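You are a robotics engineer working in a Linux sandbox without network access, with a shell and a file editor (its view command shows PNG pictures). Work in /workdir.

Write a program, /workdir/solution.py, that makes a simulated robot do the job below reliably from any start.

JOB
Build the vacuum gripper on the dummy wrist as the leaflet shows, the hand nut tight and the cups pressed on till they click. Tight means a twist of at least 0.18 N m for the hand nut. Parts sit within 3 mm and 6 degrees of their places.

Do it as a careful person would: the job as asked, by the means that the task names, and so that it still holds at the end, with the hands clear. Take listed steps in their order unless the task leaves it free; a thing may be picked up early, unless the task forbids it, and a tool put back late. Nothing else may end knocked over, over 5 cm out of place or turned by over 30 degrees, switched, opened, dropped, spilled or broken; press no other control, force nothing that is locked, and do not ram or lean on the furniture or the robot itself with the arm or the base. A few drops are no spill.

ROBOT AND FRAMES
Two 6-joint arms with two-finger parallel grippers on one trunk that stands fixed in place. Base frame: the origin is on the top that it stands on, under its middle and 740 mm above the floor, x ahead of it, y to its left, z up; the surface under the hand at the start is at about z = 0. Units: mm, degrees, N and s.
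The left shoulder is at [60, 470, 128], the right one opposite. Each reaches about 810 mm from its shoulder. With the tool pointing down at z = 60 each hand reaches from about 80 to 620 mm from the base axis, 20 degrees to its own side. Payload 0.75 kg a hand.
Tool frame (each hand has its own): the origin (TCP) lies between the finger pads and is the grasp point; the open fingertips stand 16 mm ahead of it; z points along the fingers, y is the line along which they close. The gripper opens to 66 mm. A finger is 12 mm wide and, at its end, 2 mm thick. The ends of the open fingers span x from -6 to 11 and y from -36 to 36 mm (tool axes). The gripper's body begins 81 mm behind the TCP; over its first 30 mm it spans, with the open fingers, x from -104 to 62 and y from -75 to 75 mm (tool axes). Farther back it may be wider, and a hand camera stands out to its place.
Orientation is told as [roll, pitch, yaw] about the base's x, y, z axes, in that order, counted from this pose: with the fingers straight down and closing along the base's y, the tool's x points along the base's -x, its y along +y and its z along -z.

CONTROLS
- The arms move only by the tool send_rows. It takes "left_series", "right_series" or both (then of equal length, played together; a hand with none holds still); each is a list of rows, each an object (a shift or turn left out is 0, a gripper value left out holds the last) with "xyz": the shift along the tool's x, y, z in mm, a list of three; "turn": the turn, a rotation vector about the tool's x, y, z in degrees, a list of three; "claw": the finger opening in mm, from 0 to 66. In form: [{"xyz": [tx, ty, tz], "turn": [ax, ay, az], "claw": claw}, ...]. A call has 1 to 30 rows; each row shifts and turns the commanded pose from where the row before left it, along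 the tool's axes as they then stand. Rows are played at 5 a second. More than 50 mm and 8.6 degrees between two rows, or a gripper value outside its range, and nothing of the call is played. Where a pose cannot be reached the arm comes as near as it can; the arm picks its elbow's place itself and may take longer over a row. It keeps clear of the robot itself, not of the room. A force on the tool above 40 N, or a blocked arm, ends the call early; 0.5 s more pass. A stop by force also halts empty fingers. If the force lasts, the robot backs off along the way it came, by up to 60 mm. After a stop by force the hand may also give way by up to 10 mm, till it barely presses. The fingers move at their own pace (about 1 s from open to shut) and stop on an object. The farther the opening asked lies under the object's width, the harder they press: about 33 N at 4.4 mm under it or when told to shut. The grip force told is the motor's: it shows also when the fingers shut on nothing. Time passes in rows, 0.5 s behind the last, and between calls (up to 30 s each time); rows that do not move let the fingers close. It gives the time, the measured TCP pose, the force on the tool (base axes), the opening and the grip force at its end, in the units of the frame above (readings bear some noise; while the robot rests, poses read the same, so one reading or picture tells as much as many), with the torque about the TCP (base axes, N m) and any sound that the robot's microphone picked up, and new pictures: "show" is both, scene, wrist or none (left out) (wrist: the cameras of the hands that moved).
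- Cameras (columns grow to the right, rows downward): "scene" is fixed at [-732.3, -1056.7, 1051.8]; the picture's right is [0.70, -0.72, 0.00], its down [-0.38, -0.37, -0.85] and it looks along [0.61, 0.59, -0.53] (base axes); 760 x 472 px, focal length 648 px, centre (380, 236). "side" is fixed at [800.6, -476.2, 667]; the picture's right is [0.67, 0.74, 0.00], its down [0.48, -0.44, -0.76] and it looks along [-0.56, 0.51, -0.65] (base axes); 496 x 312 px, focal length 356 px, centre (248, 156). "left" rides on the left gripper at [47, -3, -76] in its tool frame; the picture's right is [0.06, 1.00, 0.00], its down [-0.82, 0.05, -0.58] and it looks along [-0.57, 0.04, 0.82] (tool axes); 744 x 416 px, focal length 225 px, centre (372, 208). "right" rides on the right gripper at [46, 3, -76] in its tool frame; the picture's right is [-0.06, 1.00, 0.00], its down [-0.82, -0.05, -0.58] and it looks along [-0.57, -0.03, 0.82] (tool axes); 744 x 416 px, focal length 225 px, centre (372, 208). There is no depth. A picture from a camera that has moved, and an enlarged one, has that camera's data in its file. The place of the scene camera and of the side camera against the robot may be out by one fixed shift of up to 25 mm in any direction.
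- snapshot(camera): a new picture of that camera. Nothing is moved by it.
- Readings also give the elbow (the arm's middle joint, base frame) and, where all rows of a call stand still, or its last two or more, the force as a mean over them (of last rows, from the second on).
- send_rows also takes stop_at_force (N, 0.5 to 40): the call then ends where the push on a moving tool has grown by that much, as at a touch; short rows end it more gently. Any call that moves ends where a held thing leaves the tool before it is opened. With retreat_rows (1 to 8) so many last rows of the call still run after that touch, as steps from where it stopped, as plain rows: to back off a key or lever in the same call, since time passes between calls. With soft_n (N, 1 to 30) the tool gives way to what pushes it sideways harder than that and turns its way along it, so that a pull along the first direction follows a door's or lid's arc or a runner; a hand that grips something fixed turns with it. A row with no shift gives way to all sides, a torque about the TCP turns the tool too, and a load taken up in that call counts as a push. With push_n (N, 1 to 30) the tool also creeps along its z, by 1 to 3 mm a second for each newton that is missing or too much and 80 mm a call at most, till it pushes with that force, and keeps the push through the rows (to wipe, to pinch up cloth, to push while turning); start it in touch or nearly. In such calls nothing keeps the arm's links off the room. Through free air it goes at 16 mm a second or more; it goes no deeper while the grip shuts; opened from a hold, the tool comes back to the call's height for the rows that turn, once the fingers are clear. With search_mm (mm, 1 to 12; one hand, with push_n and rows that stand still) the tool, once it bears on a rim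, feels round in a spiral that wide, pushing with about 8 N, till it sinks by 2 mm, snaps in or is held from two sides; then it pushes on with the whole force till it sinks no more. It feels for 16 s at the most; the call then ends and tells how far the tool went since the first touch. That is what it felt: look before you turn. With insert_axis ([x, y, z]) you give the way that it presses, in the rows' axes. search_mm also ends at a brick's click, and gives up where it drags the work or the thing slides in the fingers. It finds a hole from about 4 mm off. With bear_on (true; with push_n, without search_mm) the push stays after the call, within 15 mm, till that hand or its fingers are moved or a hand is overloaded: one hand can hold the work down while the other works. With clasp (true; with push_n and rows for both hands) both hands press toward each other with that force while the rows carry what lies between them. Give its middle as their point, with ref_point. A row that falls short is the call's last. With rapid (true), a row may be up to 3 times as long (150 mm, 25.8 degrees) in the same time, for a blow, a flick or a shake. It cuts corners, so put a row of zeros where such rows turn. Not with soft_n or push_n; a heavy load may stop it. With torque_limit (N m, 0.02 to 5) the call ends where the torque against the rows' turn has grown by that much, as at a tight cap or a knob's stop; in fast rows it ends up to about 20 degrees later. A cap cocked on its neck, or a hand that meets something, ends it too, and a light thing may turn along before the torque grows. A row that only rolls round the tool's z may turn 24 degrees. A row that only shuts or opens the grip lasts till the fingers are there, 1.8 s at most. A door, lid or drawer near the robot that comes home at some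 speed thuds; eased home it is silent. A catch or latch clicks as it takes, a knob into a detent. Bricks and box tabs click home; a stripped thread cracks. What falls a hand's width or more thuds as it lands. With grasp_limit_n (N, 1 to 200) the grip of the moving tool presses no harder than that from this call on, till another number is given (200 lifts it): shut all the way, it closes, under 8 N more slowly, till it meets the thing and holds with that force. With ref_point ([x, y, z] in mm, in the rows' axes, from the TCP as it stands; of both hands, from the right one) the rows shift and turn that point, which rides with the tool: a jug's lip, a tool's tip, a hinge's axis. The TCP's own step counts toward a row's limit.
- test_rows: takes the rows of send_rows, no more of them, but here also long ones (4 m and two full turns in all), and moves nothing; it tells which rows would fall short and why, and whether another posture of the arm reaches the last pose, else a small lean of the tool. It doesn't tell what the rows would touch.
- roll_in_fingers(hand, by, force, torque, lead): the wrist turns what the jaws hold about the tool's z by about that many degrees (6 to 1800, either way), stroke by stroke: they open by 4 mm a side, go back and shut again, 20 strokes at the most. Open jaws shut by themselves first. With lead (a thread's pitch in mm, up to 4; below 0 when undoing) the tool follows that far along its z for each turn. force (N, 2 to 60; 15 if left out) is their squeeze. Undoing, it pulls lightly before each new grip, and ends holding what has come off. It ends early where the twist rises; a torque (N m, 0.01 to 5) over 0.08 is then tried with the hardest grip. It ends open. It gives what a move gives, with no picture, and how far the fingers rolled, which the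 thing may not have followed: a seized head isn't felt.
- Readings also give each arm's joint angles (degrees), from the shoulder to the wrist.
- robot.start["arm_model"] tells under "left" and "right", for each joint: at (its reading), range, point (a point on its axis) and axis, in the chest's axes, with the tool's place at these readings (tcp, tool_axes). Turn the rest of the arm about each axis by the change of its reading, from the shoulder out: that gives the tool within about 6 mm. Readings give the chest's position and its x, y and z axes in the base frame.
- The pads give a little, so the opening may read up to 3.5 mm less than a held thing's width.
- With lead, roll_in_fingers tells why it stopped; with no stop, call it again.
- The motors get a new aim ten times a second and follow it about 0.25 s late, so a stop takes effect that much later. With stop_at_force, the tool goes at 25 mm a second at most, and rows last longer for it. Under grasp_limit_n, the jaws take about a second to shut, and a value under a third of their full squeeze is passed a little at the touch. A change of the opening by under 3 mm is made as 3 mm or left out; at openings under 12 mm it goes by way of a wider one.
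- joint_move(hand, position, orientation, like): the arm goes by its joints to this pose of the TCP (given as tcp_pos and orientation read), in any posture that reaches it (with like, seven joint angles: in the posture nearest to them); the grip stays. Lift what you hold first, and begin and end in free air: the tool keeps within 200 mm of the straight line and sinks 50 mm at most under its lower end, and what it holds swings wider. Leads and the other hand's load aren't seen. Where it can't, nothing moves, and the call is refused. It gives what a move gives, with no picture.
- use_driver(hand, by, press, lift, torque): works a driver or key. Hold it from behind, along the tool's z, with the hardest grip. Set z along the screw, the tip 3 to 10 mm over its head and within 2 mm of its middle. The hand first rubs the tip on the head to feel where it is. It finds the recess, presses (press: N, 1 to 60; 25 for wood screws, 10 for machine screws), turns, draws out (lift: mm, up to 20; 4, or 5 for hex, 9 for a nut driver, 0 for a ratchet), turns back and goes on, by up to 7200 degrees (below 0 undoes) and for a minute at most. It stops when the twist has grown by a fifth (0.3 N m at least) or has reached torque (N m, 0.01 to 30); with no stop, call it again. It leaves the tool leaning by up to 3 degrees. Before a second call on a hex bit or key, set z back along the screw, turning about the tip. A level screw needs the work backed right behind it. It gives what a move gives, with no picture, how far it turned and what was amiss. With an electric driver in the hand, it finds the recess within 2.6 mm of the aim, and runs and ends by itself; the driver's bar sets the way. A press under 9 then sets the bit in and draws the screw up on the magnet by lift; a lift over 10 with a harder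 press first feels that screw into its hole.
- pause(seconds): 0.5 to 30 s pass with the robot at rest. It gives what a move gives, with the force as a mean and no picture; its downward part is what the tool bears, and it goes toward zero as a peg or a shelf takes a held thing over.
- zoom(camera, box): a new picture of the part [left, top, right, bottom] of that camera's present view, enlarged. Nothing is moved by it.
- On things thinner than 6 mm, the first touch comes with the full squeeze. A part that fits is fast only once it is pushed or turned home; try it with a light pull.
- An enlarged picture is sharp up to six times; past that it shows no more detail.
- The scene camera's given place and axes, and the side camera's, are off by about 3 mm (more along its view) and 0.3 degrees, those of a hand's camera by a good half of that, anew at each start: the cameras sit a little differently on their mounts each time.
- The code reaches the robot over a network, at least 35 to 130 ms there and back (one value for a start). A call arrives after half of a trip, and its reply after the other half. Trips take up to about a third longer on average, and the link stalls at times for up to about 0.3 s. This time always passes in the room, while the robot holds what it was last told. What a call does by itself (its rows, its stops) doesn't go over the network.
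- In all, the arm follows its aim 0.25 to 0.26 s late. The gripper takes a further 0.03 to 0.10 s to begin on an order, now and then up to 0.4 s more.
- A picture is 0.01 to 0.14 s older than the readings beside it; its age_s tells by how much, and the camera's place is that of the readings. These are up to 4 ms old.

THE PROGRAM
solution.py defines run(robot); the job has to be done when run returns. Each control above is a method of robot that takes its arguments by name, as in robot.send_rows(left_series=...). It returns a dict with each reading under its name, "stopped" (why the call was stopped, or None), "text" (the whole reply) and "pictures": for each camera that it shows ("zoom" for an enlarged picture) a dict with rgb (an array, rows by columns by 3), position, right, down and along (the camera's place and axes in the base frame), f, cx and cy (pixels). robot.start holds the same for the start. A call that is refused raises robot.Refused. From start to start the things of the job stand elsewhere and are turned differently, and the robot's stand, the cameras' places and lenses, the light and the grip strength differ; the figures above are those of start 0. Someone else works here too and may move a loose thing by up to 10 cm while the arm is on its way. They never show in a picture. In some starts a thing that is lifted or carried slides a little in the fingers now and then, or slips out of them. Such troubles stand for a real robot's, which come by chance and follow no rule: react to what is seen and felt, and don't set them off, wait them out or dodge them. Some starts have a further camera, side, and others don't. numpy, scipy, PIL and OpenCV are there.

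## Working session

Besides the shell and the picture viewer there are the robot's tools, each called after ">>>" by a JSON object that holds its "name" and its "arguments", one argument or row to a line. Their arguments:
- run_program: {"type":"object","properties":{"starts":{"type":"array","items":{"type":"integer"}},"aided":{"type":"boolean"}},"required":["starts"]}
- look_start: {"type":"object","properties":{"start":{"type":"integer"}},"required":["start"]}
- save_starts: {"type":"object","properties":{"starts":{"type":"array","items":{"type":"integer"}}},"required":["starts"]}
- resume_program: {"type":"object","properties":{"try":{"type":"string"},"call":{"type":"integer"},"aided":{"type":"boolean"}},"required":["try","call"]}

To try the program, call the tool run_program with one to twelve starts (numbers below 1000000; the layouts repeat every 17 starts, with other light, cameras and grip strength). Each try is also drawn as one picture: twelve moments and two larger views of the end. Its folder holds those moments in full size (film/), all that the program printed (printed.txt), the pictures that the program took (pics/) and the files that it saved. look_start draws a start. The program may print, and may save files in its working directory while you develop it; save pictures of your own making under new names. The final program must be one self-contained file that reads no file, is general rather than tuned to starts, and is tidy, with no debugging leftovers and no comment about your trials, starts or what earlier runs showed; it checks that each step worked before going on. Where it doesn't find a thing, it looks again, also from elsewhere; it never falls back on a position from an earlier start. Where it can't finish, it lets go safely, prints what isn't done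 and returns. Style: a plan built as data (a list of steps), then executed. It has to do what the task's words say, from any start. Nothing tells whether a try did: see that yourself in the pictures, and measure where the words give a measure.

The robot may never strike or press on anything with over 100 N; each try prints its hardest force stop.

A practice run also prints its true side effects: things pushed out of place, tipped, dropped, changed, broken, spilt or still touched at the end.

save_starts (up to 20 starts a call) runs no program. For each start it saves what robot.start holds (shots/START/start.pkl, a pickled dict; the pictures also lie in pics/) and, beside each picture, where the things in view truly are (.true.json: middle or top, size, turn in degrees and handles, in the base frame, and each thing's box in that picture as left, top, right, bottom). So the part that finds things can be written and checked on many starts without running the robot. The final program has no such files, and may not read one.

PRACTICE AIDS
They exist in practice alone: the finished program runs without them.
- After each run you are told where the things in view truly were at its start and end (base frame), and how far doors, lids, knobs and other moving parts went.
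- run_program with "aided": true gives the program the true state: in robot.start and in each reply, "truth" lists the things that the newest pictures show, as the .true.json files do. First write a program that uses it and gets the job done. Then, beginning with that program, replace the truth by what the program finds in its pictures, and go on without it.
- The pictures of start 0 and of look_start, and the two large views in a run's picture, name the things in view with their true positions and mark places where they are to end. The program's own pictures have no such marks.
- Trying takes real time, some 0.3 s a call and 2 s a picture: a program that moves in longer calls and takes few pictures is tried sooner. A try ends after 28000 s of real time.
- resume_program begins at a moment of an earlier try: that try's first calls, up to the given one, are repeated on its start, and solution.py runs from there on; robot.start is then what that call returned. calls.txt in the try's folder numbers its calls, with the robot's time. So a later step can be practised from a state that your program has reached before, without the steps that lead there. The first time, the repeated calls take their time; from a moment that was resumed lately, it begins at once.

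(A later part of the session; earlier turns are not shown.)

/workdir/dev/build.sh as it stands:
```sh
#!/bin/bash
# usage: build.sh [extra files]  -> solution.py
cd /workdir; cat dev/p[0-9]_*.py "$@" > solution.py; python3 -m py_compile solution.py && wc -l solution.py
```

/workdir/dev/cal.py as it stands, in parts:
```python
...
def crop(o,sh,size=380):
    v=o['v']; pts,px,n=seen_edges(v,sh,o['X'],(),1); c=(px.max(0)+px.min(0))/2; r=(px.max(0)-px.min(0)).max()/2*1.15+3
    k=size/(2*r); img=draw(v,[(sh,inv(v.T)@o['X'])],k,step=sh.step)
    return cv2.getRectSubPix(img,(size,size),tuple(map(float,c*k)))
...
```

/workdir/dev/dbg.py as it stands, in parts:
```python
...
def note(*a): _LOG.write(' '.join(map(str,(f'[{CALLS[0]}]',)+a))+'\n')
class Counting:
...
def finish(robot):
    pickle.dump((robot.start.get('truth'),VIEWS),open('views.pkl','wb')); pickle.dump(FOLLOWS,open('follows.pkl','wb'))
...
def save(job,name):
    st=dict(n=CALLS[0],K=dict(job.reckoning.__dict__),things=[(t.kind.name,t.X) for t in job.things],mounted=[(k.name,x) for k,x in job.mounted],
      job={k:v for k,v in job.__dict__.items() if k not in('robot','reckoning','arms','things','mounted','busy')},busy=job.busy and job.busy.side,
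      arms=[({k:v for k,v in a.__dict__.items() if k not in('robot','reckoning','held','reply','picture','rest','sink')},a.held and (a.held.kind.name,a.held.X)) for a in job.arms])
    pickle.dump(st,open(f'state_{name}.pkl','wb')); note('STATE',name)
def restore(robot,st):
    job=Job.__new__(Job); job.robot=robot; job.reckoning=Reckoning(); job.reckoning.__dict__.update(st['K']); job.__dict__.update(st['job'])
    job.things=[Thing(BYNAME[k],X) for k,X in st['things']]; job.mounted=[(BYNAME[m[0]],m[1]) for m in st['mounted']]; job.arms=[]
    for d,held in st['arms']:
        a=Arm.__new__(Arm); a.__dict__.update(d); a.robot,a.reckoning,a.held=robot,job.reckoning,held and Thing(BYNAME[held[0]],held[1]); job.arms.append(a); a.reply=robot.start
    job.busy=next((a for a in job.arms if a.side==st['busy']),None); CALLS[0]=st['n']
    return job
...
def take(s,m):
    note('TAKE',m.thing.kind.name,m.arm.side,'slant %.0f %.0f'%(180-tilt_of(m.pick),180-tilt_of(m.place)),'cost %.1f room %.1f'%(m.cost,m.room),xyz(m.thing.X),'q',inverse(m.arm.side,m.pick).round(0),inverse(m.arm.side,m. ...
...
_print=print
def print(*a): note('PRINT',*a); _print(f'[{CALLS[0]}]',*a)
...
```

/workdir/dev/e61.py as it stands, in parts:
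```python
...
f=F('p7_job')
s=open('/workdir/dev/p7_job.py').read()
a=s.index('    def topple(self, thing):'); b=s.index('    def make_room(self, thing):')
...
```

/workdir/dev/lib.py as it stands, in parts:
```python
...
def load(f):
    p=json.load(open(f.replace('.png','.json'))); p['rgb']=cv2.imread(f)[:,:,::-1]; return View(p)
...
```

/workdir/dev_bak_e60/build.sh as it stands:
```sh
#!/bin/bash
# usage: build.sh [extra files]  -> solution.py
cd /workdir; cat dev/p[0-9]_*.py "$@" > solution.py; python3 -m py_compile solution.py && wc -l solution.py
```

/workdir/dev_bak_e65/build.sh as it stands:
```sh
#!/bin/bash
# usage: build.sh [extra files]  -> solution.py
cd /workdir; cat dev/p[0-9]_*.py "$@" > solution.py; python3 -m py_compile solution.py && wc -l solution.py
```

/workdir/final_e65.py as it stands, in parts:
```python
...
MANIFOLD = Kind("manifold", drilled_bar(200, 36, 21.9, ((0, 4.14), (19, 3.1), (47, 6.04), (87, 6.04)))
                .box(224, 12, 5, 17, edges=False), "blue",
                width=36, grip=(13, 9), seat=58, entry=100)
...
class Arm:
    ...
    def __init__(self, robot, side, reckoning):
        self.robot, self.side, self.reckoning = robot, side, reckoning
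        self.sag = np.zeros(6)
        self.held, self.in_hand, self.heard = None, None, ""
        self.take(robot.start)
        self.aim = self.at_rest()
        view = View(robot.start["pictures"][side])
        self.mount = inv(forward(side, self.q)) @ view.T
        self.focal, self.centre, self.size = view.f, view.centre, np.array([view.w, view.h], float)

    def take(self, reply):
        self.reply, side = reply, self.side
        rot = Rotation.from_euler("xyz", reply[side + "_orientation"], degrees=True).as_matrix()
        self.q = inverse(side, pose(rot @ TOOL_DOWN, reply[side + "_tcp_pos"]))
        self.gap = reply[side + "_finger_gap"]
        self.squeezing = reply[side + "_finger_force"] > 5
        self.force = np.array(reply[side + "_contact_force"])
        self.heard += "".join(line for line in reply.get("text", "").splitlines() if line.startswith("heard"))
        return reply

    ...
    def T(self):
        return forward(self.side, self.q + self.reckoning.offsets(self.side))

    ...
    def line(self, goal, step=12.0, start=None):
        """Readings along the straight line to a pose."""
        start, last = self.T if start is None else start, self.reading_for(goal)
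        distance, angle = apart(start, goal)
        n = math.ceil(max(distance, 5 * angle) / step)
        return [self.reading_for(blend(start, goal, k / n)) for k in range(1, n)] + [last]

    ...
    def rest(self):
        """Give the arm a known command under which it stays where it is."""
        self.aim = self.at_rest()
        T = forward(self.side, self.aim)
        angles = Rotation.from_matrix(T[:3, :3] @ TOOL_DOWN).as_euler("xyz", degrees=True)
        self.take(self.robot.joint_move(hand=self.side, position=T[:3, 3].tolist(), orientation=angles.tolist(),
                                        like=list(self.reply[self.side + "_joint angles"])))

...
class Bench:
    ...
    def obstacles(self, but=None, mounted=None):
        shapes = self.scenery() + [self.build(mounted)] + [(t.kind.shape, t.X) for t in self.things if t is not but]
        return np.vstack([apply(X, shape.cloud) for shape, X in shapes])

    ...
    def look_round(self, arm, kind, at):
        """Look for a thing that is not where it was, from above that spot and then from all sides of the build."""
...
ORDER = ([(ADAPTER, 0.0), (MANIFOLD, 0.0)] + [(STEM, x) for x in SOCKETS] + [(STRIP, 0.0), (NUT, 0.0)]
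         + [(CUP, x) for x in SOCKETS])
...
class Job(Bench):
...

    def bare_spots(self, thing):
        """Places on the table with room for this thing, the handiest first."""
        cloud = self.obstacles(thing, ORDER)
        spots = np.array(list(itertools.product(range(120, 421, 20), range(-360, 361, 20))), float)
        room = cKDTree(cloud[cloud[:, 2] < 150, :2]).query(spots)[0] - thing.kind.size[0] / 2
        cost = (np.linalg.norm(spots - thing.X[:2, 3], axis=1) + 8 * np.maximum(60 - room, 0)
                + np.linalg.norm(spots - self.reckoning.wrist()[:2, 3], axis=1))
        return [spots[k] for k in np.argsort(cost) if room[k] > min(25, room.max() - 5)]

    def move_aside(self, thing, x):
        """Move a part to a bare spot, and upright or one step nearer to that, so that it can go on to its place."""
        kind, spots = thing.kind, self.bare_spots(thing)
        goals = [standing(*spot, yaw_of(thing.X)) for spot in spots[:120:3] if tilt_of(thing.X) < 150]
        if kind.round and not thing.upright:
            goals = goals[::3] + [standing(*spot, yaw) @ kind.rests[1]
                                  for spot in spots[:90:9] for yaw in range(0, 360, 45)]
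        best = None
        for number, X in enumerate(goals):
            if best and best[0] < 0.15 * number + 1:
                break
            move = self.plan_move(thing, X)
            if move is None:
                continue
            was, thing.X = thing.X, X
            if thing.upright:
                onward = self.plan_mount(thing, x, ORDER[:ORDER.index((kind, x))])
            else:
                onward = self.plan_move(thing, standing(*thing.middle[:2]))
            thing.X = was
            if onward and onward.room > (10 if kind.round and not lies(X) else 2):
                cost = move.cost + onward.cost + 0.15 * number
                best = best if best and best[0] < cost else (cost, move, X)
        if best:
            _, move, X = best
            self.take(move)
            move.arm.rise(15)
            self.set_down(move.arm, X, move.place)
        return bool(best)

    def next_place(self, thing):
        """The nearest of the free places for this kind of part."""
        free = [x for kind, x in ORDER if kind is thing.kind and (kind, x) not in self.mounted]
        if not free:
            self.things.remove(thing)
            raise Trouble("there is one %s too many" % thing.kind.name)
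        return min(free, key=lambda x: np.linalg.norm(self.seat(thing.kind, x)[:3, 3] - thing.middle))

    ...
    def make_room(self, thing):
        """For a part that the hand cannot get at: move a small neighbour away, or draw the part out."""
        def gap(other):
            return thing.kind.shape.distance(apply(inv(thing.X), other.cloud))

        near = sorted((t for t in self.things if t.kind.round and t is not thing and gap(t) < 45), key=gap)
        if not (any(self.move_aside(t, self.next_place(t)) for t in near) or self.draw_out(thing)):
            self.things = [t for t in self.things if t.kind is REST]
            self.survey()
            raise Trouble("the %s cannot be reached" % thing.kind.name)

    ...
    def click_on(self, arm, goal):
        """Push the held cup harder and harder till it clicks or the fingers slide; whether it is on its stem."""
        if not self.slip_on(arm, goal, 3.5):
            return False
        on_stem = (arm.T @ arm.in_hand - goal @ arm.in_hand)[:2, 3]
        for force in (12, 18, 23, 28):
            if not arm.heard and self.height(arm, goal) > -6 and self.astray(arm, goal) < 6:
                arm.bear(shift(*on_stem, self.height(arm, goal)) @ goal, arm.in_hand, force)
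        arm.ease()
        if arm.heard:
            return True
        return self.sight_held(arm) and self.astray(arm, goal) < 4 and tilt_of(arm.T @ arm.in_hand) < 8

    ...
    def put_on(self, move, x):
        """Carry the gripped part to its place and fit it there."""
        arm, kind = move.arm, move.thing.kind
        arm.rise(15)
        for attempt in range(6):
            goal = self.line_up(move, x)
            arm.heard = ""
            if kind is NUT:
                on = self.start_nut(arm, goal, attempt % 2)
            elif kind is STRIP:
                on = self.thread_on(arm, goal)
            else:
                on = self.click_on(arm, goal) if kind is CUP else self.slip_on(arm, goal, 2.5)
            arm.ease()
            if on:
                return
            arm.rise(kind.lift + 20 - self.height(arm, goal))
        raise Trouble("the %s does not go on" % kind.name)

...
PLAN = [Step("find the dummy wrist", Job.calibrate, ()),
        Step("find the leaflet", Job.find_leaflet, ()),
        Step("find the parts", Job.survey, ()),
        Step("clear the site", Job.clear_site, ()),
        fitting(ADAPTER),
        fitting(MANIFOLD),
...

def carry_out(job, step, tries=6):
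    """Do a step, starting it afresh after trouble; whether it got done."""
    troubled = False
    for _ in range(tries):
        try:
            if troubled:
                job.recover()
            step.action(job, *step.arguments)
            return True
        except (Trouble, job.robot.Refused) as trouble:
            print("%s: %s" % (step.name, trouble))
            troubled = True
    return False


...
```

```bash
cd /workdir; ls runs/070_start325/pics | wc -l; ls runs/070_start325/pics | grep png | sed -n '1,400p' | tr '\n' ' ' | cut -c1-3000; echo; awk '$1>95 && $1<480' runs/070_start325/calls.txt | awk '{printf "%s:%s:%s ", $1,$2,substr($4,1,4)}'; python3 - <<'E'
from PIL import Image
fs=['04_201s','05_312s','06_395s','07_552s','08_762s','09_940s']
ims=[Image.open(f'/workdir/runs/070_start325/film/{f}.png') for f in fs]
print(ims[0].size)
W,H=ims[0].size
box=(int(W*.28),int(H*.2),int(W*.85),int(H*.85))
cs=[i.crop(box).resize((640,450)) for i in ims]
o=Image.new('RGB',(1280,1350))
for k,c in enumerate(cs): o.paste(c,(640*(k%2),450*(k//2)))
o.save('/workdir/pics/a.png')
E
```

```text
312
000_left.png 000_right.png 000_scene.png 000_side.png 007_left.png 008_zoom.png 011_zoom.png 013_zoom.png 016_zoom.png 018_zoom.png 021_zoom.png 025_right.png 026_zoom.png 029_zoom.png 031_zoom.png 034_zoom.png 036_zoom.png 039_zoom.png 041_right.png 044_right.png 045_zoom.png 046_zoom.png 047_zoom.png 048_zoom.png 049_zoom.png 050_zoom.png 051_zoom.png 052_zoom.png 053_zoom.png 054_zoom.png 055_zoom.png 057_right.png 058_zoom.png 059_zoom.png 062_right.png 063_zoom.png 065_right.png 066_zoom.png 067_zoom.png 072_left.png 074_left.png 076_left.png 079_left.png 080_zoom.png 081_zoom.png 086_zoom.png 095_zoom.png 104_zoom.png 108_zoom.png 116_zoom.png 126_zoom.png 131_zoom.png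 139_zoom.png 140_zoom.png 162_zoom.png 166_zoom.png 176_left.png 177_zoom.png 186_left.png 187_zoom.png 192_zoom.png 201_zoom.png 209_zoom.png 214_zoom.png 228_right.png 229_zoom.png 232_zoom.png 240_zoom.png 248_zoom.png 252_zoom.png 259_zoom.png 268_zoom.png 271_zoom.png 278_zoom.png 286_zoom.png 291_zoom.png 300_zoom.png 309_zoom.png 312_zoom.png 320_zoom.png 328_zoom.png 335_zoom.png 342_zoom.png 351_zoom.png 357_zoom.png 364_zoom.png 373_zoom.png 377_zoom.png 389_right.png 390_zoom.png 394_zoom.png 401_zoom.png 409_zoom.png 412_zoom.png 420_zoom.png 429_zoom.png 434_zoom.png 442_zoom.png 450_zoom.png 454_zoom.png 462_zoom.png 470_zoom.png 474_zoom.png 481_zoom.png 491_zoom.png 497_zoom.png 506_zoom.png 514_zoom.png 531_zoom.png 534_zoom.png 541_zoom.png 542_zoom.png 562_zoom.png 566_zoom.png 573_zoom.png 574_zoom.png 588_zoom.png 591_zoom.png 598_zoom.png 599_zoom.png 614_zoom.png 617_zoom.png 624_zoom.png 625_zoom.png 639_zoom.png 642_zoom.png 650_zoom.png 651_zoom.png 665_zoom.png 669_left.png 677_left.png 678_zoom.png 699_left.png 704_zoom.png 712_zoom.png 713_zoom.png 730_zoom.png 734_zoom.png 777_zoom.png 778_zoom.png 781_zoom.png 789_zoom.png 790_zoom.png 806_zoom.png 810_zoom.png 817_zoom.png 818_zoom.png 834_zoom.png 837_zoom.png 845_zoom.png 846_zoom.png 861_zoom.png 864_zoom.png 871_zoom.png 872_zoom.png 886_zoom.png 

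96:146.5:send 97:146.6:zoom 98:148.3:send 99:149.5:send 100:150.2:send 101:151.2:send 102:152.2:send 103:152.9:send 104:154.1:send 105:156.3:send 106:156.3:zoom 107:158.2:send 108:164.7:send 109:166.1:send 110:166.2:zoom 111:168.4:send 112:169.4:send 113:170.1:send 114:171.8:send 115:173.4:send 116:179.8:send 117:179.8:zoom 118:180.2:zoom 119:182.5:send 120:183.7:send 121:184.6:send 122:185.4:send 123:186.2:send 124:186.9:send 125:187.7:send 126:188.9:send 127:190.0:send 128:191.2:send 129:192.3:send 130:193.4:send 131:194.4:send 132:195.4:send 133:196.3:send 134:197.5:send 135:198.5:send 136:199.4:send 137:201.4:send 138:201.5:zoom 139:206.2:send 140:207.1:send 141:211.7:send 142:211.8:zoom 143:214.3:send 144:215.3:send 145:216.1:send 146:217.2:send 147:218.8:send 148:225.4:send 149:229.9:send 150:229.9:snap 151:230.3:zoom 152:232.3:send 153:233.1:join 154:233.9:join 155:235.7:send 156:237.4:send 157:244.0:send 158:244.8:send 159:244.8:snap 160:245.0:zoom 161:266.3:send 162:267.5:send 163:272.2:send 164:272.3:zoom 165:273.9:send 166:274.8:send 167:275.6:send 168:276.8:send 169:278.3:send 170:284.9:send 171:285.7:send 172:285.8:zoom 173:287.8:send 174:288.8:send 175:289.7:send 176:290.7:send 177:291.5:send 178:292.6:send 179:294.8:send 180:294.9:zoom 181:311.5:send 182:318.1:send 183:319.9:send 184:319.9:zoom 185:321.9:send 186:322.9:send 187:323.6:send 188:324.8:send 189:326.4:send 190:333.0:send 191:335.1:send 192:335.9:join 193:336.6:join 194:338.0:send 195:341.4:send 196:343.5:send 197:343.6:snap 198:343.8:zoom 199:346.6:send 200:349.7:send 201:349.8:zoom 202:351.3:send 203:352.5:send 204:353.5:send 205:354.6:send 206:356.2:send 207:357.4:send 208:357.4:zoom 209:359.7:send 210:360.7:send 211:361.5:send 212:362.2:send 213:363.0:send 214:364.2:send 215:366.4:send 216:366.4:zoom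 217:367.7:send 218:373.2:send 219:373.3:zoom 220:375.1:send 221:376.0:send 222:376.8:send 223:377.9:send 224:379.5:send 225:385.9:send 226:386.0:zoom 227:388.0:send 228:388.9:send 229:389.7:send 230:390.7:send 231:391.4:send 232:392.6:send 233:394.8:send 234:394.8:zoom 235:396.7:send 236:397.7:send 237:397.7:zoom 238:399.4:send 239:400.4:send 240:401.1:send 241:402.3:send 242:404.1:send 243:404.8:send 244:404.9:zoom 245:407.2:send 246:408.3:send 247:409.3:send 248:410.3:send 249:411.0:send 250:412.2:send 251:414.4:send 252:414.4:zoom 253:416.8:send 254:423.4:send 255:424.7:send 256:424.8:zoom 257:426.6:send 258:427.5:send 259:428.3:send 260:429.5:send 261:431.0:send 262:437.6:send 263:439.4:send 264:439.4:zoom 265:441.6:send 266:442.6:send 267:443.4:send 268:444.4:send 269:445.4:send 270:446.2:send 271:447.4:send 272:449.5:send 273:449.6:zoom 274:455.7:send 275:461.2:send 276:461.3:zoom 277:462.8:send 278:463.7:send 279:464.5:send 280:465.7:send 281:467.3:send 282:472.4:send 283:472.5:zoom 284:474.1:send 285:475.1:send 286:475.9:send 287:476.6:send 288:477.4:send 289:478.4:send 290:480.3:send 291:480.4:zoom 292:481.3:join 293:488.4:send 294:489.4:send 295:496.0:send 296:497.0:send 297:497.0:zoom 298:498.7:send 299:499.7:send 300:500.4:send 301:501.4:send 302:503.0:send 303:503.9:send 304:504.0:zoom 305:505.6:send 306:506.4:send 307:507.2:send 308:507.9:send 309:508.7:send 310:509.6:send 311:510.6:send 312:512.6:send 313:512.6:zoom 314:521.7:send 315:522.9:send 316:523.6:send 317:528.6:send 318:528.7:zoom 319:530.0:send 320:531.0:send 321:531.7:send 322:532.9:send 323:534.5:send 324:539.6:send 325:539.7:zoom 326:541.1:send 327:542.1:send 328:542.8:send 329:543.6:send 330:544.8:send 331:545.5:send 332:546.5:send 333:548.5:send 334:548.5:zoom 335:552.2:send 336:558.2:send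 337:558.3:zoom 338:559.6:send 339:560.5:send 340:561.3:send 341:562.5:send 342:564.0:send 343:569.3:send 344:570.1:join 345:570.8:join 346:572.2:send 347:575.0:send 348:577.0:send 349:577.0:snap 350:577.1:zoom 351:580.9:send 352:583.8:send 353:583.9:zoom 354:585.6:send 355:586.5:send 356:587.3:send 357:588.5:send 358:590.0:send 359:591.3:send 360:591.3:zoom 361:593.0:send 362:594.0:send 363:594.7:send 364:595.6:send 365:596.3:send 366:597.3:send 367:599.5:send 368:599.5:zoom 369:604.9:send 370:610.5:send 371:610.5:zoom 372:611.8:send 373:612.8:send 374:613.5:send 375:614.5:send 376:616.1:send 377:616.8:send 378:616.9:zoom 379:618.5:send 380:619.5:send 381:620.2:send 382:621.0:send 383:622.0:send 384:622.7:send 385:623.7:send 386:625.7:send 387:625.7:zoom 388:636.4:send 389:637.2:send 390:643.8:send 391:644.9:send 392:645.0:zoom 393:646.7:send 394:647.6:send 395:648.4:send 396:649.4:send 397:650.9:send 398:652.1:send 399:652.2:zoom 400:653.8:send 401:654.8:send 402:655.5:send 403:656.3:send 404:657.4:send 405:658.3:send 406:660.3:send 407:660.3:zoom 408:672.7:send 409:673.5:send 410:678.4:send 411:678.5:zoom 412:679.8:send 413:680.9:send 414:681.9:send 415:683.1:send 416:684.6:send 417:685.4:send 418:685.5:zoom 419:687.1:send 420:688.3:send 421:689.2:send 422:690.0:send 423:690.8:send 424:691.9:send 425:693.9:send 426:694.0:zoom 427:705.7:send 428:706.5:send 429:713.0:send 430:713.1:zoom 431:714.8:send 432:715.8:send 433:716.5:send 434:717.5:send 435:719.1:send 436:720.0:send 437:720.1:zoom 438:721.7:send 439:722.7:send 440:723.5:send 441:724.2:send 442:725.0:send 443:726.0:send 444:726.9:send 445:728.9:send 446:728.9:zoom 447:729.9:join 448:743.1:send 449:743.9:send 450:744.6:send 451:749.4:send 452:749.4:zoom 453:750.7:send 454:751.7:send 455:752.5:send 456:753.6:send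 457:755.2:send 458:761.8:send 459:763.5:send 460:763.6:zoom 461:765.2:send 462:766.4:send 463:767.4:send 464:768.3:send 465:769.3:send 466:771.1:send 467:773.1:send 468:773.1:zoom 469:774.9:send 470:781.5:send 471:784.4:send 472:785.6:send 473:786.7:send 474:790.9:send 475:791.8:send 476:792.8:send 477:793.9:send 478:797.9:send 479:798.9:send (640, 400)
```

View /workdir/pics/a.png

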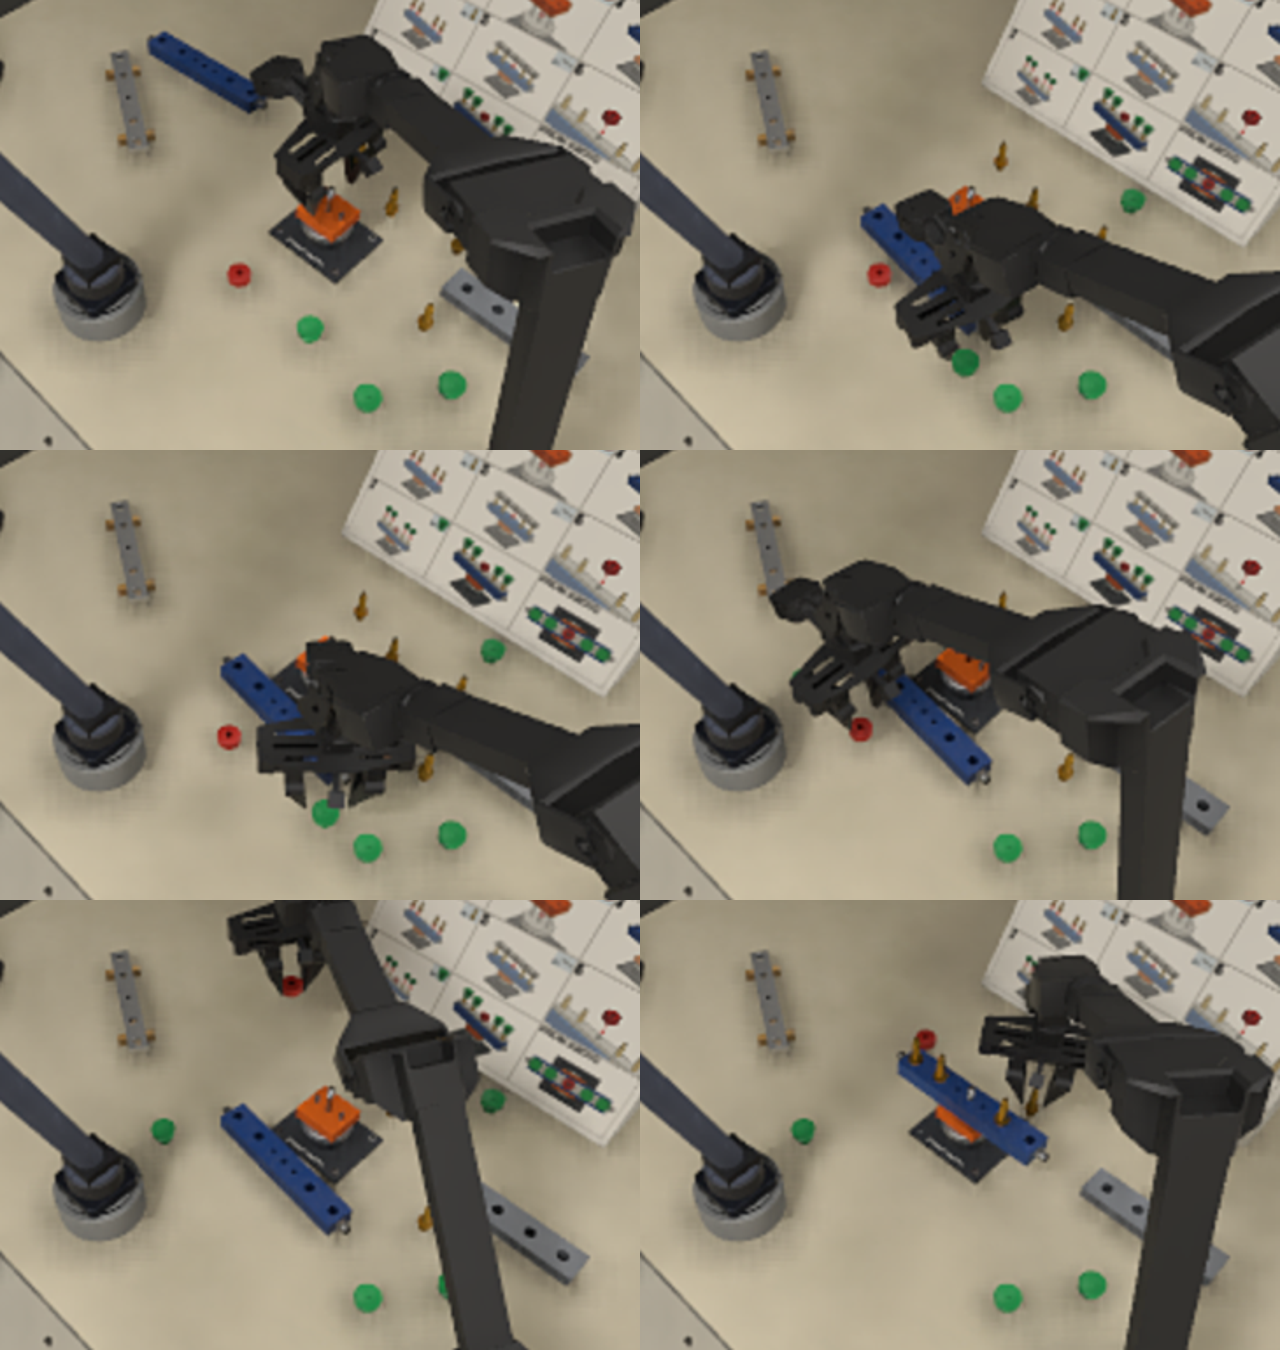

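```bash
cd /workdir; ls dev; cat dev/e64.py | head -30; echo ----; cat dev/t_auto.py; echo ----; cat dev/t_strip.py; echo ---; cat dev/t_res.py; echo ---; cat dev/t_drop.py; echo; cat dev/t_search.py
```

```text
build.sh
cal.py
dbg.py
dry.py
e50.py
e51.py
e52.py
e53.py
e54.py
e55.py
e56.py
e57.py
e58.py
e59.py
e60.py
e61.py
e62.py
e63.py
e64.py
e65.py
ed.py
fl.py
k.py
lf.py
lg
lib.py
mont.py
p1_geom.py
p2_vision.py
p3_parts.py
p4_arm.py
p5_eyes.py
p6_job.py
p7_job.py
plot.py
py
show.py
sm
st.py
t1.py
t2.py
t3.py
t4.py
t5.py
t_auto.py
t_drop.py
t_gap.py
t_map.py
t_nut.py
t_nut2.py
t_nut3.py
t_press.py
t_probe.py
t_res.py
t_search.py
t_strip.py
x1.py
x10.py
x2.py
x3.py
x4.py
x5.py
x6.py
x7.py
x8.py
x9.py
xa.py
y1.py
y2.py
y3.py
y4.py
y5.py
y6.py
y7.py
y8.py
z1.py
z2.py
z3.py
z4.py
z5.py
z6.py
z7.py
z8.py
z9.py
za.py
zb.py
zc.py
zd.py
ze.py
zf.py
def edit(name,*pairs):
    p='/workdir/dev/%s.py'%name; s=open(p).read()
    for a,b in pairs:
        assert s.count(a)==1,(name,a)
        s=s.replace(a,b)
    open(p,'w').write(s)
edit('p6_job',('''    def survey(self, kinds=KINDS):
        for arm in sorted(self.arms, key=lambda a: a is not self.busy):
            self.use(arm)
            for x, lean in SURVEY:
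                self.travel(arm, hand_at(x, math.copysign(200, SHOULDER[arm.side][1]), 300, 0, lean))
                self.scan(arm, kinds)
''','''    def survey(self, kinds=KINDS, y=200):
        """Look over the table with each arm in turn, that far out on its own side."""
        for arm in sorted(self.arms, key=lambda a: a is not self.busy):
            self.use(arm)
            for x, lean in SURVEY:
                self.travel(arm, hand_at(x, math.copysign(y, SHOULDER[arm.side][1]), 300, 0, lean))
                self.scan(arm, kinds)

    def search(self, kind):
        """Look for a missing part over the table, on the build, and over the table from elsewhere."""
        count = len(self.things)
        for y in (200, 340, 90):
            self.survey((kind,), y)
            if len(self.things) == count:
                self.look_round(self.busy, kind, self.reckoning.wrist()[:3, 3])
            if len(self.things) > count:
                return
        raise Trouble("no %s was found" % kind.name)
----

def resumed(robot,name):
    import glob
    for p in sorted(glob.glob('/workdir/runs/0[4-9][0-9]_*/state_%s.pkl'%name))[::-1]:
        if not os.path.exists(os.path.dirname(p)+'/state_find_the_dummy_wrist.pkl'): continue
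        st=pickle.load(open(p,'rb')); t={int(l.split()[0]):float(l.split()[1]) for l in open(os.path.dirname(p)+'/calls.txt') if l[0].isdigit()}
        if abs(t.get(st['n'],-9)-robot.start['time'])<0.06:
            _print(p); return restore(Counting(robot),st)
    raise KeyError(robot.start['time'])
----

def run(robot):
    job=resumed(robot,'clamp_strip'); robot=job.robot
    try: carry_out(job,fitting(STRIP))
    except Exception as e: note(traceback.format_exc()); print('EXC',repr(e))
    finish(robot)
    _print(''.join(l[:170]+'\n' for l in open('log.txt').read().split('\n') if 'lowered' in l or 'TAKE' in l))
---

import glob,re
def run(robot):
    for d in sorted(glob.glob('/workdir/runs/0[4-9][0-9]_*/'))[::-1]:
        if not os.path.exists(d+'state_find_the_dummy_wrist.pkl'): continue
        t={int(l.split()[0]):float(l.split()[1]) for l in open(d+'calls.txt') if l[0].isdigit()}
        L=open(d+'log.txt').read().split('\n')
        hits=[i for i,l in enumerate(L) if ('dropped' in l or 'left the tool;' in l) and 'PRINT' in l and abs(t[int(l[1:l.index(']')])]-robot.start['time'])<0.06]
        if hits: break
    L=L[:hits[0]+1]; n=int(L[-1][1:L[-1].index(']')]); name=[l for l in L if 'STATE' in l][-1].split()[-1]; _print(d,n,name)
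    robot=Counting(robot); job=restore(robot,pickle.load(open(d+'state_%s.pkl'%name,'rb'))); CALLS[0]=n
    k=max(i for i,l in enumerate(L) if 'STATE' in l); takes=[re.search(r'TAKE (.*) (left|right) slant.*?\(([-\d.]+) ([-\d.]+)',l) for l in L[k:] if 'TAKE' in l]
    m=takes[0]; thing=min((t for t in job.things if t.kind.name==m[1]),key=lambda t:math.dist(t.X[:2,3],(float(m[3]),float(m[4])))); job.things.remove(thing)
    arm=job.busy=job.arms[takes[-1][2]=='right']
    try:
        for a in job.arms: a.take(robot.start)
        arm.rest(); arm.claw(0); arm.held=thing; arm.in_hand=shift(z=20); job.recover()
        first=next(i for i,s in enumerate(PLAN) if s.name.replace('fit the ','').replace(' mm','').replace(' at ','').replace(' ','_')==name)
        for step in PLAN[first:first+(4 if 'stem' in name or 'cup' in name else 1)]:
            if step.action is Job.mount and step.arguments[0] is thing.kind and not carry_out(job,step,3): break
    except Exception as e: note(traceback.format_exc()); print('EXC',repr(e))
    finish(robot)
    _print(''.join(l[:150]+'\n' for l in open('log.txt').read().split('\n') if 'DRAW' in l or 'TAKE' in l))
---

_line_up=Job.line_up; _command=Arm.command; DROP={}
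def line_up(s,move,x):
    rng=DROP.setdefault('rng',np.random.default_rng(int(abs(s.robot.start['left_tcp_pos'][0]*10))+SEED)); key=move.thing.kind.name,x
    if key not in DROP:
        DROP[key]=1
        if rng.random()<CHANCE[move.thing.kind.name]: DROP['at']=rng.uniform(*WHERE)
    return _line_up(s,move,x)
Job.line_up=line_up
def command(s,aims,pace=1.0,**k):
    if 'at' not in DROP: return _command(s,aims,pace,**k)
    rows=s.rows(aims,pace); n=min(int(len(rows)*DROP.pop('at')),len(rows)-1); rows=rows[:n+3]; rows[n]['claw']=min(s.gap+12,66)
    if len(rows)>30: s.send(rows[:-30])
    s.send(rows[-30:]); s.rest(); s.claw(0); print('STAGED DROP',s.held.kind.name,(s.T[:3,3]-s.reckoning.wrist()[:3,3]).round())
    raise Trouble('dropped')
Arm.command=command
SEED=0; WHERE=(0.55,0.98); CHANCE={'adapter':.35,'manifold':.35,'stem':.2,'clamp strip':.4,'hand nut':.5,'cup':.3}


def run(robot):
    job=resumed(robot,'cup-87')
    try:
        try: job.search(NUT) if 0 else job.search(ADAPTER)
        except Trouble as t: print(t)
        job.things=[t for t in job.things if t.kind is not CUP]
        for step in PLAN[-2:]: carry_out(job,step)
    except Exception as e: note(traceback.format_exc()); print('EXC',repr(e))
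    finish(job.robot); print([(t.kind.name,xyz(t.X)) for t in job.things])
```

```bash
cd /workdir; cat > dev/e66.py <<'E'
def edit(name,*pairs):
    p='/workdir/dev/%s.py'%name; s=open(p).read()
    for a,b in pairs:
        assert s.count(a)==1,(name,a)
        s=s.replace(a,b)
    open(p,'w').write(s)
edit('p7_job',('''    def bare_spots(self, thing):
        """Places on the table with room for this thing, the handiest first."""
        cloud = self.obstacles(thing, ORDER)
        spots = np.array(list(itertools.product(range(120, 421, 20), range(-360, 361, 20))), float)
''','''    def bare_spots(self, thing, far_from=None):
        """Places on the table with room for this thing, the handiest first; if asked, far from another thing."""
        cloud = self.obstacles(thing, ORDER)
        spots = np.array(list(itertools.product(range(120, 421, 20), range(-360, 361, 20))), float)
        if far_from is not None:
            spots = spots[cKDTree(far_from.cloud[:, :2]).query(spots)[0] > 90]
'''),
('''    def move_aside(self, thing, x):
''','''    def move_aside(self, thing, x, far_from=None):
'''),
('''        kind, spots = thing.kind, self.bare_spots(thing)
''','''        kind, spots = thing.kind, self.bare_spots(thing, far_from)
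'''),
('''any(self.move_aside(t, self.next_place(t)) for t in near)''','''any(self.move_aside(t, self.next_place(t), thing) for t in near)'''),
('''def carry_out(job, step, tries=6):''','''def carry_out(job, step, tries=8):'''),
)
edit('p4_arm',('''        self.heard += "".join(line for line in reply.get("text", "").splitlines() if line.startswith("heard"))
''','''        self.heard += "".join(line for line in reply.get("text", "").splitlines() if line.startswith("heard"))
'''))
E
python3 dev/e66.py
cat > dev/t_325.py <<'E'


def run(robot):
    robot=Counting(robot); job=restore(robot,pickle.load(open('/workdir/runs/071_start325/state_manifold.pkl','rb')))
    try:
        for a in job.arms: a.take(robot.start); a.rest()
        job.busy=job.arms[0]; job.things=[t for t in job.things if t.kind is not MANIFOLD]
        job.look_round(job.busy,MANIFOLD,job.busy.T[:3,3])
        for step in PLAN[5:]:
            if not carry_out(job,step): break
    except Exception as e: note(traceback.format_exc()); print('EXC',repr(e))
    finish(robot)
    _print(''.join(l[:150]+'\n' for l in open('log.txt').read().split('\n') if 'DRAW' in l or 'TAKE' in l))
E
dev/build.sh dev/dbg.py dev/t_325.py; grep -h -B1 -A1 "heard" runs/071_start325/log.txt | cut -c1-220 | head -40
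```

```text
2103 solution.py
[408]    lowered 10(0.3,-0.4) 7(0.4,0.3) 3(0.5,0.6) 1(0.8,0.8) 1(0.9,1.0) 1(1.1,1.7) F [ 0.8  0.2 15.2] tilt 1.0
[409]    send_rows {} t 608.5 heard: snap
[409]    bear 12 off [-0.   -0.96 -1.37  0.21 -0.46  0.03] F [-0.2 -0.9 14.8] lag [ 0.16 -1.07 -0.33  0.3  -0.45  0.19] gap 25.5
--
[434]    lowered 9(-0.7,-0.2) 6(0.3,0.3) 3(0.7,0.7) 2(0.7,0.4) 0(1.0,1.3) F [ 0.4 -1.1 15.2] tilt 0.8
[435]    send_rows {} t 642.6 heard: snap
[435]    bear 12 off [-0.05 -0.73 -1.48  0.05 -0.48 -0.04] F [-1.1  0.8 14.2] lag [ 0.21 -0.9  -0.51  0.2  -0.37  0.36] gap 26.0
--
[461]    lowered 10(0.1,-0.0) 6(0.5,0.3) 3(0.4,0.3) 1(0.4,0.3) 1(0.7,0.9) 0(1.4,2.0) F [-0.7 -2.4 16.5] tilt 0.9
[462]    send_rows {} t 675.3 heard: snap
[462]    bear 12 off [-0.38 -1.54 -1.14 -0.06 -0.47  0.32] F [-1.1 -0.8 14.1] lag [ 0.22 -0.95 -0.37 -0.08 -0.37  0.02] gap 26.0
--
[509]    lowered 8(0.0,0.1) 6(0.7,0.7) 4(1.0,1.2) 1(0.9,0.9) 0(0.9,1.0) -0(1.3,1.7) F [-1.3 -1.5 16.1] tilt 0.7
[510]    send_rows {} t 750.2 heard: snap
[510]    bear 12 off [ 0.22 -0.86 -1.09 -0.21 -0.51  0.28] F [-0.6  1.9 12.5] lag [ 0.33 -0.73 -0.36  0.07 -0.45  0.23] gap 25.8
```

>>> {"name": "resume_program", "arguments": {
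  "try": "070_start325",
  "call": 158
}}

```text
start 325: the program ran to its end; ended at 885 s after 426 calls; force stops 0; side effects: none; picture: runs/072_start325/film.png
truly, at the start (base frame, mm): wrist adapter middle [121.0, 72.0, 8.0], turned -54.0 degrees; vacuum manifold middle [356.0, 200.0, 11.0], turned 94.0 degrees; cup stem middle [351.0, -248.0, 26.0], turned -167.0 degrees; cup stem middle [341.0, -153.0, 26.0], turned 10.0 degrees; cup stem middle [236.0, -284.0, 26.0], turned 100.0 degrees; cup stem middle [293.0, -218.0, 26.0], turned -45.0 degrees; clamp strip middle [235.0, 229.0, 18.0], turned -122.0 degrees; hand nut middle [135.0, -89.0, 9.0], turned 50.0 degrees; suction cup middle [190.0, -353.0, 12.0], turned -88.0 degrees; suction cup middle [115.0, -299.0, 12.0], turned -136.0 degrees; suction cup middle [435.0, -238.0, 12.0], turned 32.0 degrees; suction cup middle [210.0, -224.0, 12.0], turned -55.0 degrees; stem holder middle [305.0, -355.0, 9.0], turned -90.0 degrees; leaflet middle [575.0, -163.0, 133.0], turned -90.0 degrees; strip rest middle [235.0, 229.0, 7.0], turned -122.0 degrees
truly, at the end (base frame, mm): wrist adapter middle [255.0, -120.0, 50.0], turned -90.0 degrees; vacuum manifold middle [255.0, -120.0, 69.0], turned -90.0 degrees; cup stem middle [255.0, -167.0, 93.0], turned -135.0 degrees; cup stem middle [254.0, -207.0, 93.0], turned 45.0 degrees; cup stem middle [255.0, -33.0, 93.0], turned 104.0 degrees; cup stem middle [255.0, -73.0, 93.0], turned -44.0 degrees; clamp strip middle [255.0, -121.0, 88.0], turned 90.0 degrees; hand nut middle [255.0, -120.0, 101.0], turned -146.0 degrees; suction cup middle [254.0, -207.0, 122.0], turned -75.0 degrees; suction cup middle [255.0, -167.0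, 122.0], turned -179.0 degrees; suction cup middle [255.0, -73.0, 122.0], turned -29.0 degrees; suction cup middle [255.0, -33.0, 122.0], turned 50.0 degrees; stem holder middle [305.0, -355.0, 9.0], turned -90.0 degrees; strip rest middle [236.0, 229.0, 7.0], turned -122.0 degrees; leaflet middle [575.0, -163.0, 133.0], turned -90.0 degrees
[146] TAKE cup right slant 0 0 cost 3.1 room 7.4 (138.0 -200.2 0.0 | -0.3 tilt 0.0) q [ 73.   0. 132.   0.  47.  74.] [82. 48. 53.  0. 79.  7.]
[166] TAKE hand nut right slant 1 0 cost 0.8 room 12.5 (139.4 -90.9 2.5 | 0.0 tilt 0.6) q [ 78.  16. 109.   0.  54.  78.] [60. 50. 49.  0. 80.  0.]
[186] DRAW manifold (186.3 -118.2 0.9 | 82.3 tilt 0.1) ('right', array([ 181., -155.,   22.]), 'slant 0', array([ 69.,   9., 121.,   0.,  50., -13.]),
[202] TAKE manifold right slant 0 0 cost 6.0 room 34.6 (169.9 -237.2 0.1 | 81.8 tilt 0.0) q [ 65.  -2. 137.   0.  45. -17.] [ 60.  14. 101.   0.  65. 
[234] TAKE stem right slant 1 0 cost 0.3 room 19.1 (239.5 -286.7 0.3 | -0.0 tilt 0.5) q [ 45.  -6. 136.   1.  50.  -0.] [65. 27. 75.  0. 78.  6.]
[259] TAKE stem right slant 0 0 cost 0.2 room 26.3 (379.2 -80.1 0.1 | 0.1 tilt 0.0) q [51. 36. 74.  0. 71.  6.] [63. 20. 87.  0. 74.  4.]
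[287] TAKE stem right slant 0 0 cost 0.3 room 26.7 (355.4 -250.8 -1.3 | -0.0 tilt 0.2) q [ 37.  12. 112.  -0.  55.   7.] [ 57.   5. 107.   0.  68.  -3
[312] TAKE stem right slant 0 0 cost 0.4 room 13.1 (345.6 -155.9 0.3 | 0.1 tilt 0.1) q [48. 21. 98.  0. 61. 17.] [ 53.  -1. 115.   0.  66.  -7.]
[337] TAKE clamp strip left slant 28 28 cost 8.6 room 12.0 (241.0 225.8 16.5 | 57.4 tilt 0.2) q [-69.  14. 118.  24.  69.  41.] [ -68.   38.   61.  -1
[369] TAKE hand nut right slant 0 0 cost 2.4 room 17.8 (339.3 18.6 -0.0 | 0.1 tilt 0.0) q [ 60.  50.  50.   0.  80. -15.] [  60.   11.   97.    0.   7
[455] TAKE cup right slant 0 0 cost 0.1 room 40.9 (139.2 79.8 0.0 | -0.6 tilt 0.0) q [82. 48. 53.  0. 79.  7.] [65. 25. 72.  0. 82.  6.]
[482] TAKE cup right slant 0 0 cost 0.9 room 16.6 (439.4 -242.2 0.0 | -0.0 tilt 0.2) q [  31.   25.   95.   -0.   60. -119.] [ 63.  18.  83.   0.  78.
[510] TAKE cup right slant 1 0 cost 1.4 room 9.7 (117.6 -301.1 -0.2 | 0.0 tilt 0.7) q [ 71. -17. 151.   0.  47. -34.] [ 57.   3. 104.   0.  72.  -3.]
[537] TAKE cup right slant 0 0 cost 4.6 room 5.6 (191.9 -355.6 -0.4 | 0.0 tilt 0.4) q [ 41. -18. 152.  -0.  47. -33.] [ 53.  -3. 112.   0.  71. -37.]
```

```bash
cd /workdir; grep -h -o -E "heard: [a-z, ]+" runs/0[4-7]*/log.txt | sort | uniq -c | sort -rn | head; grep -n "heard" dev/p[0-9]_*.py; cat > dev/e67.py <<'E'
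import re
def edit(name,*pairs):
    p='/workdir/dev/%s.py'%name; s=open(p).read()
    for a,b in pairs:
        assert s.count(a)==1,(name,a)
        s=s.replace(a,b)
    open(p,'w').write(s)
edit('p4_arm',('''        self.heard += "".join(line for line in reply.get("text", "").splitlines() if line.startswith("heard"))
''','''        sounds = "".join(line for line in reply.get("text", "").splitlines() if line.startswith("heard"))
        self.clicked |= "snap" in sounds or "click" in sounds
'''),('self.held, self.in_hand, self.heard = None, None, ""','self.held, self.in_hand, self.clicked = None, None, False'))
edit('p7_job',('arm.heard = ""','arm.clicked = False'))
p='/workdir/dev/p7_job.py'; s=open(p).read().replace('arm.heard','arm.clicked'); open(p,'w').write(s)
E
python3 dev/e67.py; dev/build.sh; awk 'length>120' solution.py; grep -n -E "heard|clicked" solution.py; diff final_e65.py solution.py | head -90
```

```text
    306 heard: snap
     15 heard: thud
      4 heard: thud 
      2 heard: snap 
      1 heard: thud, thud
dev/p4_arm.py:100:        self.held, self.in_hand, self.heard = None, None, ""
dev/p4_arm.py:114:        self.heard += "".join(line for line in reply.get("text", "").splitlines() if line.startswith("heard"))
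dev/p7_job.py:370:            if not arm.heard and self.height(arm, goal) > -6 and self.astray(arm, goal) < 6:
dev/p7_job.py:373:        if arm.heard:
dev/p7_job.py:387:            if not arm.heard and arm.over(goal) > -8:
dev/p7_job.py:413:            arm.heard = ""
dev/p7_job.py:436:        if X is not None and kind is CUP and not (fast or arm.heard):
dev/p7_job.py:445:        if not self.sits(kind, x, X) or kind is CUP and not (fast or arm.heard):
1961 solution.py
701:        self.held, self.in_hand, self.clicked = None, None, False
715:        sounds = "".join(line for line in reply.get("text", "").splitlines() if line.startswith("heard"))
716:        self.clicked |= "snap" in sounds or "click" in sounds
1744:            if not arm.clicked and self.height(arm, goal) > -6 and self.astray(arm, goal) < 6:
1747:        if arm.clicked:
1761:            if not arm.clicked and arm.over(goal) > -8:
1787:            arm.clicked = False
1810:        if X is not None and kind is CUP and not (fast or arm.clicked):
1819:        if not self.sits(kind, x, X) or kind is CUP and not (fast or arm.clicked):
701c701
<         self.held, self.in_hand, self.heard = None, None, ""
---
>         self.held, self.in_hand, self.clicked = None, None, False
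715c715,716
<         self.heard += "".join(line for line in reply.get("text", "").splitlines() if line.startswith("heard"))
---
>         sounds = "".join(line for line in reply.get("text", "").splitlines() if line.startswith("heard"))
>         self.clicked |= "snap" in sounds or "click" in sounds
1549,1550c1550,1551
<     def bare_spots(self, thing):
<         """Places on the table with room for this thing, the handiest first."""
---
>     def bare_spots(self, thing, far_from=None):
>         """Places on the table with room for this thing, the handiest first; if asked, far from another thing."""
1552a1554,1555
>         if far_from is not None:
>             spots = spots[cKDTree(far_from.cloud[:, :2]).query(spots)[0] > 90]
1558c1561
<     def move_aside(self, thing, x):
---
>     def move_aside(self, thing, x, far_from=None):
1560c1563
<         kind, spots = thing.kind, self.bare_spots(thing)
---
>         kind, spots = thing.kind, self.bare_spots(thing, far_from)
1664c1667
<         if not (any(self.move_aside(t, self.next_place(t)) for t in near) or self.draw_out(thing)):
---
>         if not (any(self.move_aside(t, self.next_place(t), thing) for t in near) or self.draw_out(thing)):
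1741c1744
<             if not arm.heard and self.height(arm, goal) > -6 and self.astray(arm, goal) < 6:
---
>             if not arm.clicked and self.height(arm, goal) > -6 and self.astray(arm, goal) < 6:
1744c1747
<         if arm.heard:
---
>         if arm.clicked:
1758c1761
<             if not arm.heard and arm.over(goal) > -8:
---
>             if not arm.clicked and arm.over(goal) > -8:
1784c1787
<             arm.heard = ""
---
>             arm.clicked = False
1807c1810
<         if X is not None and kind is CUP and not (fast or arm.heard):
---
>         if X is not None and kind is CUP and not (fast or arm.clicked):
1816c1819
<         if not self.sits(kind, x, X) or kind is CUP and not (fast or arm.heard):
---
>         if not self.sits(kind, x, X) or kind is CUP and not (fast or arm.clicked):
1935c1938
< def carry_out(job, step, tries=6):
---
> def carry_out(job, step, tries=8):
```

```bash
cd /workdir; cp -r dev dev_bak_e67; cp solution.py final_e67.py; md5sum solution.py
```

```text
0c6f0de0cd5ad6098c28947a358ec99d  solution.py
```

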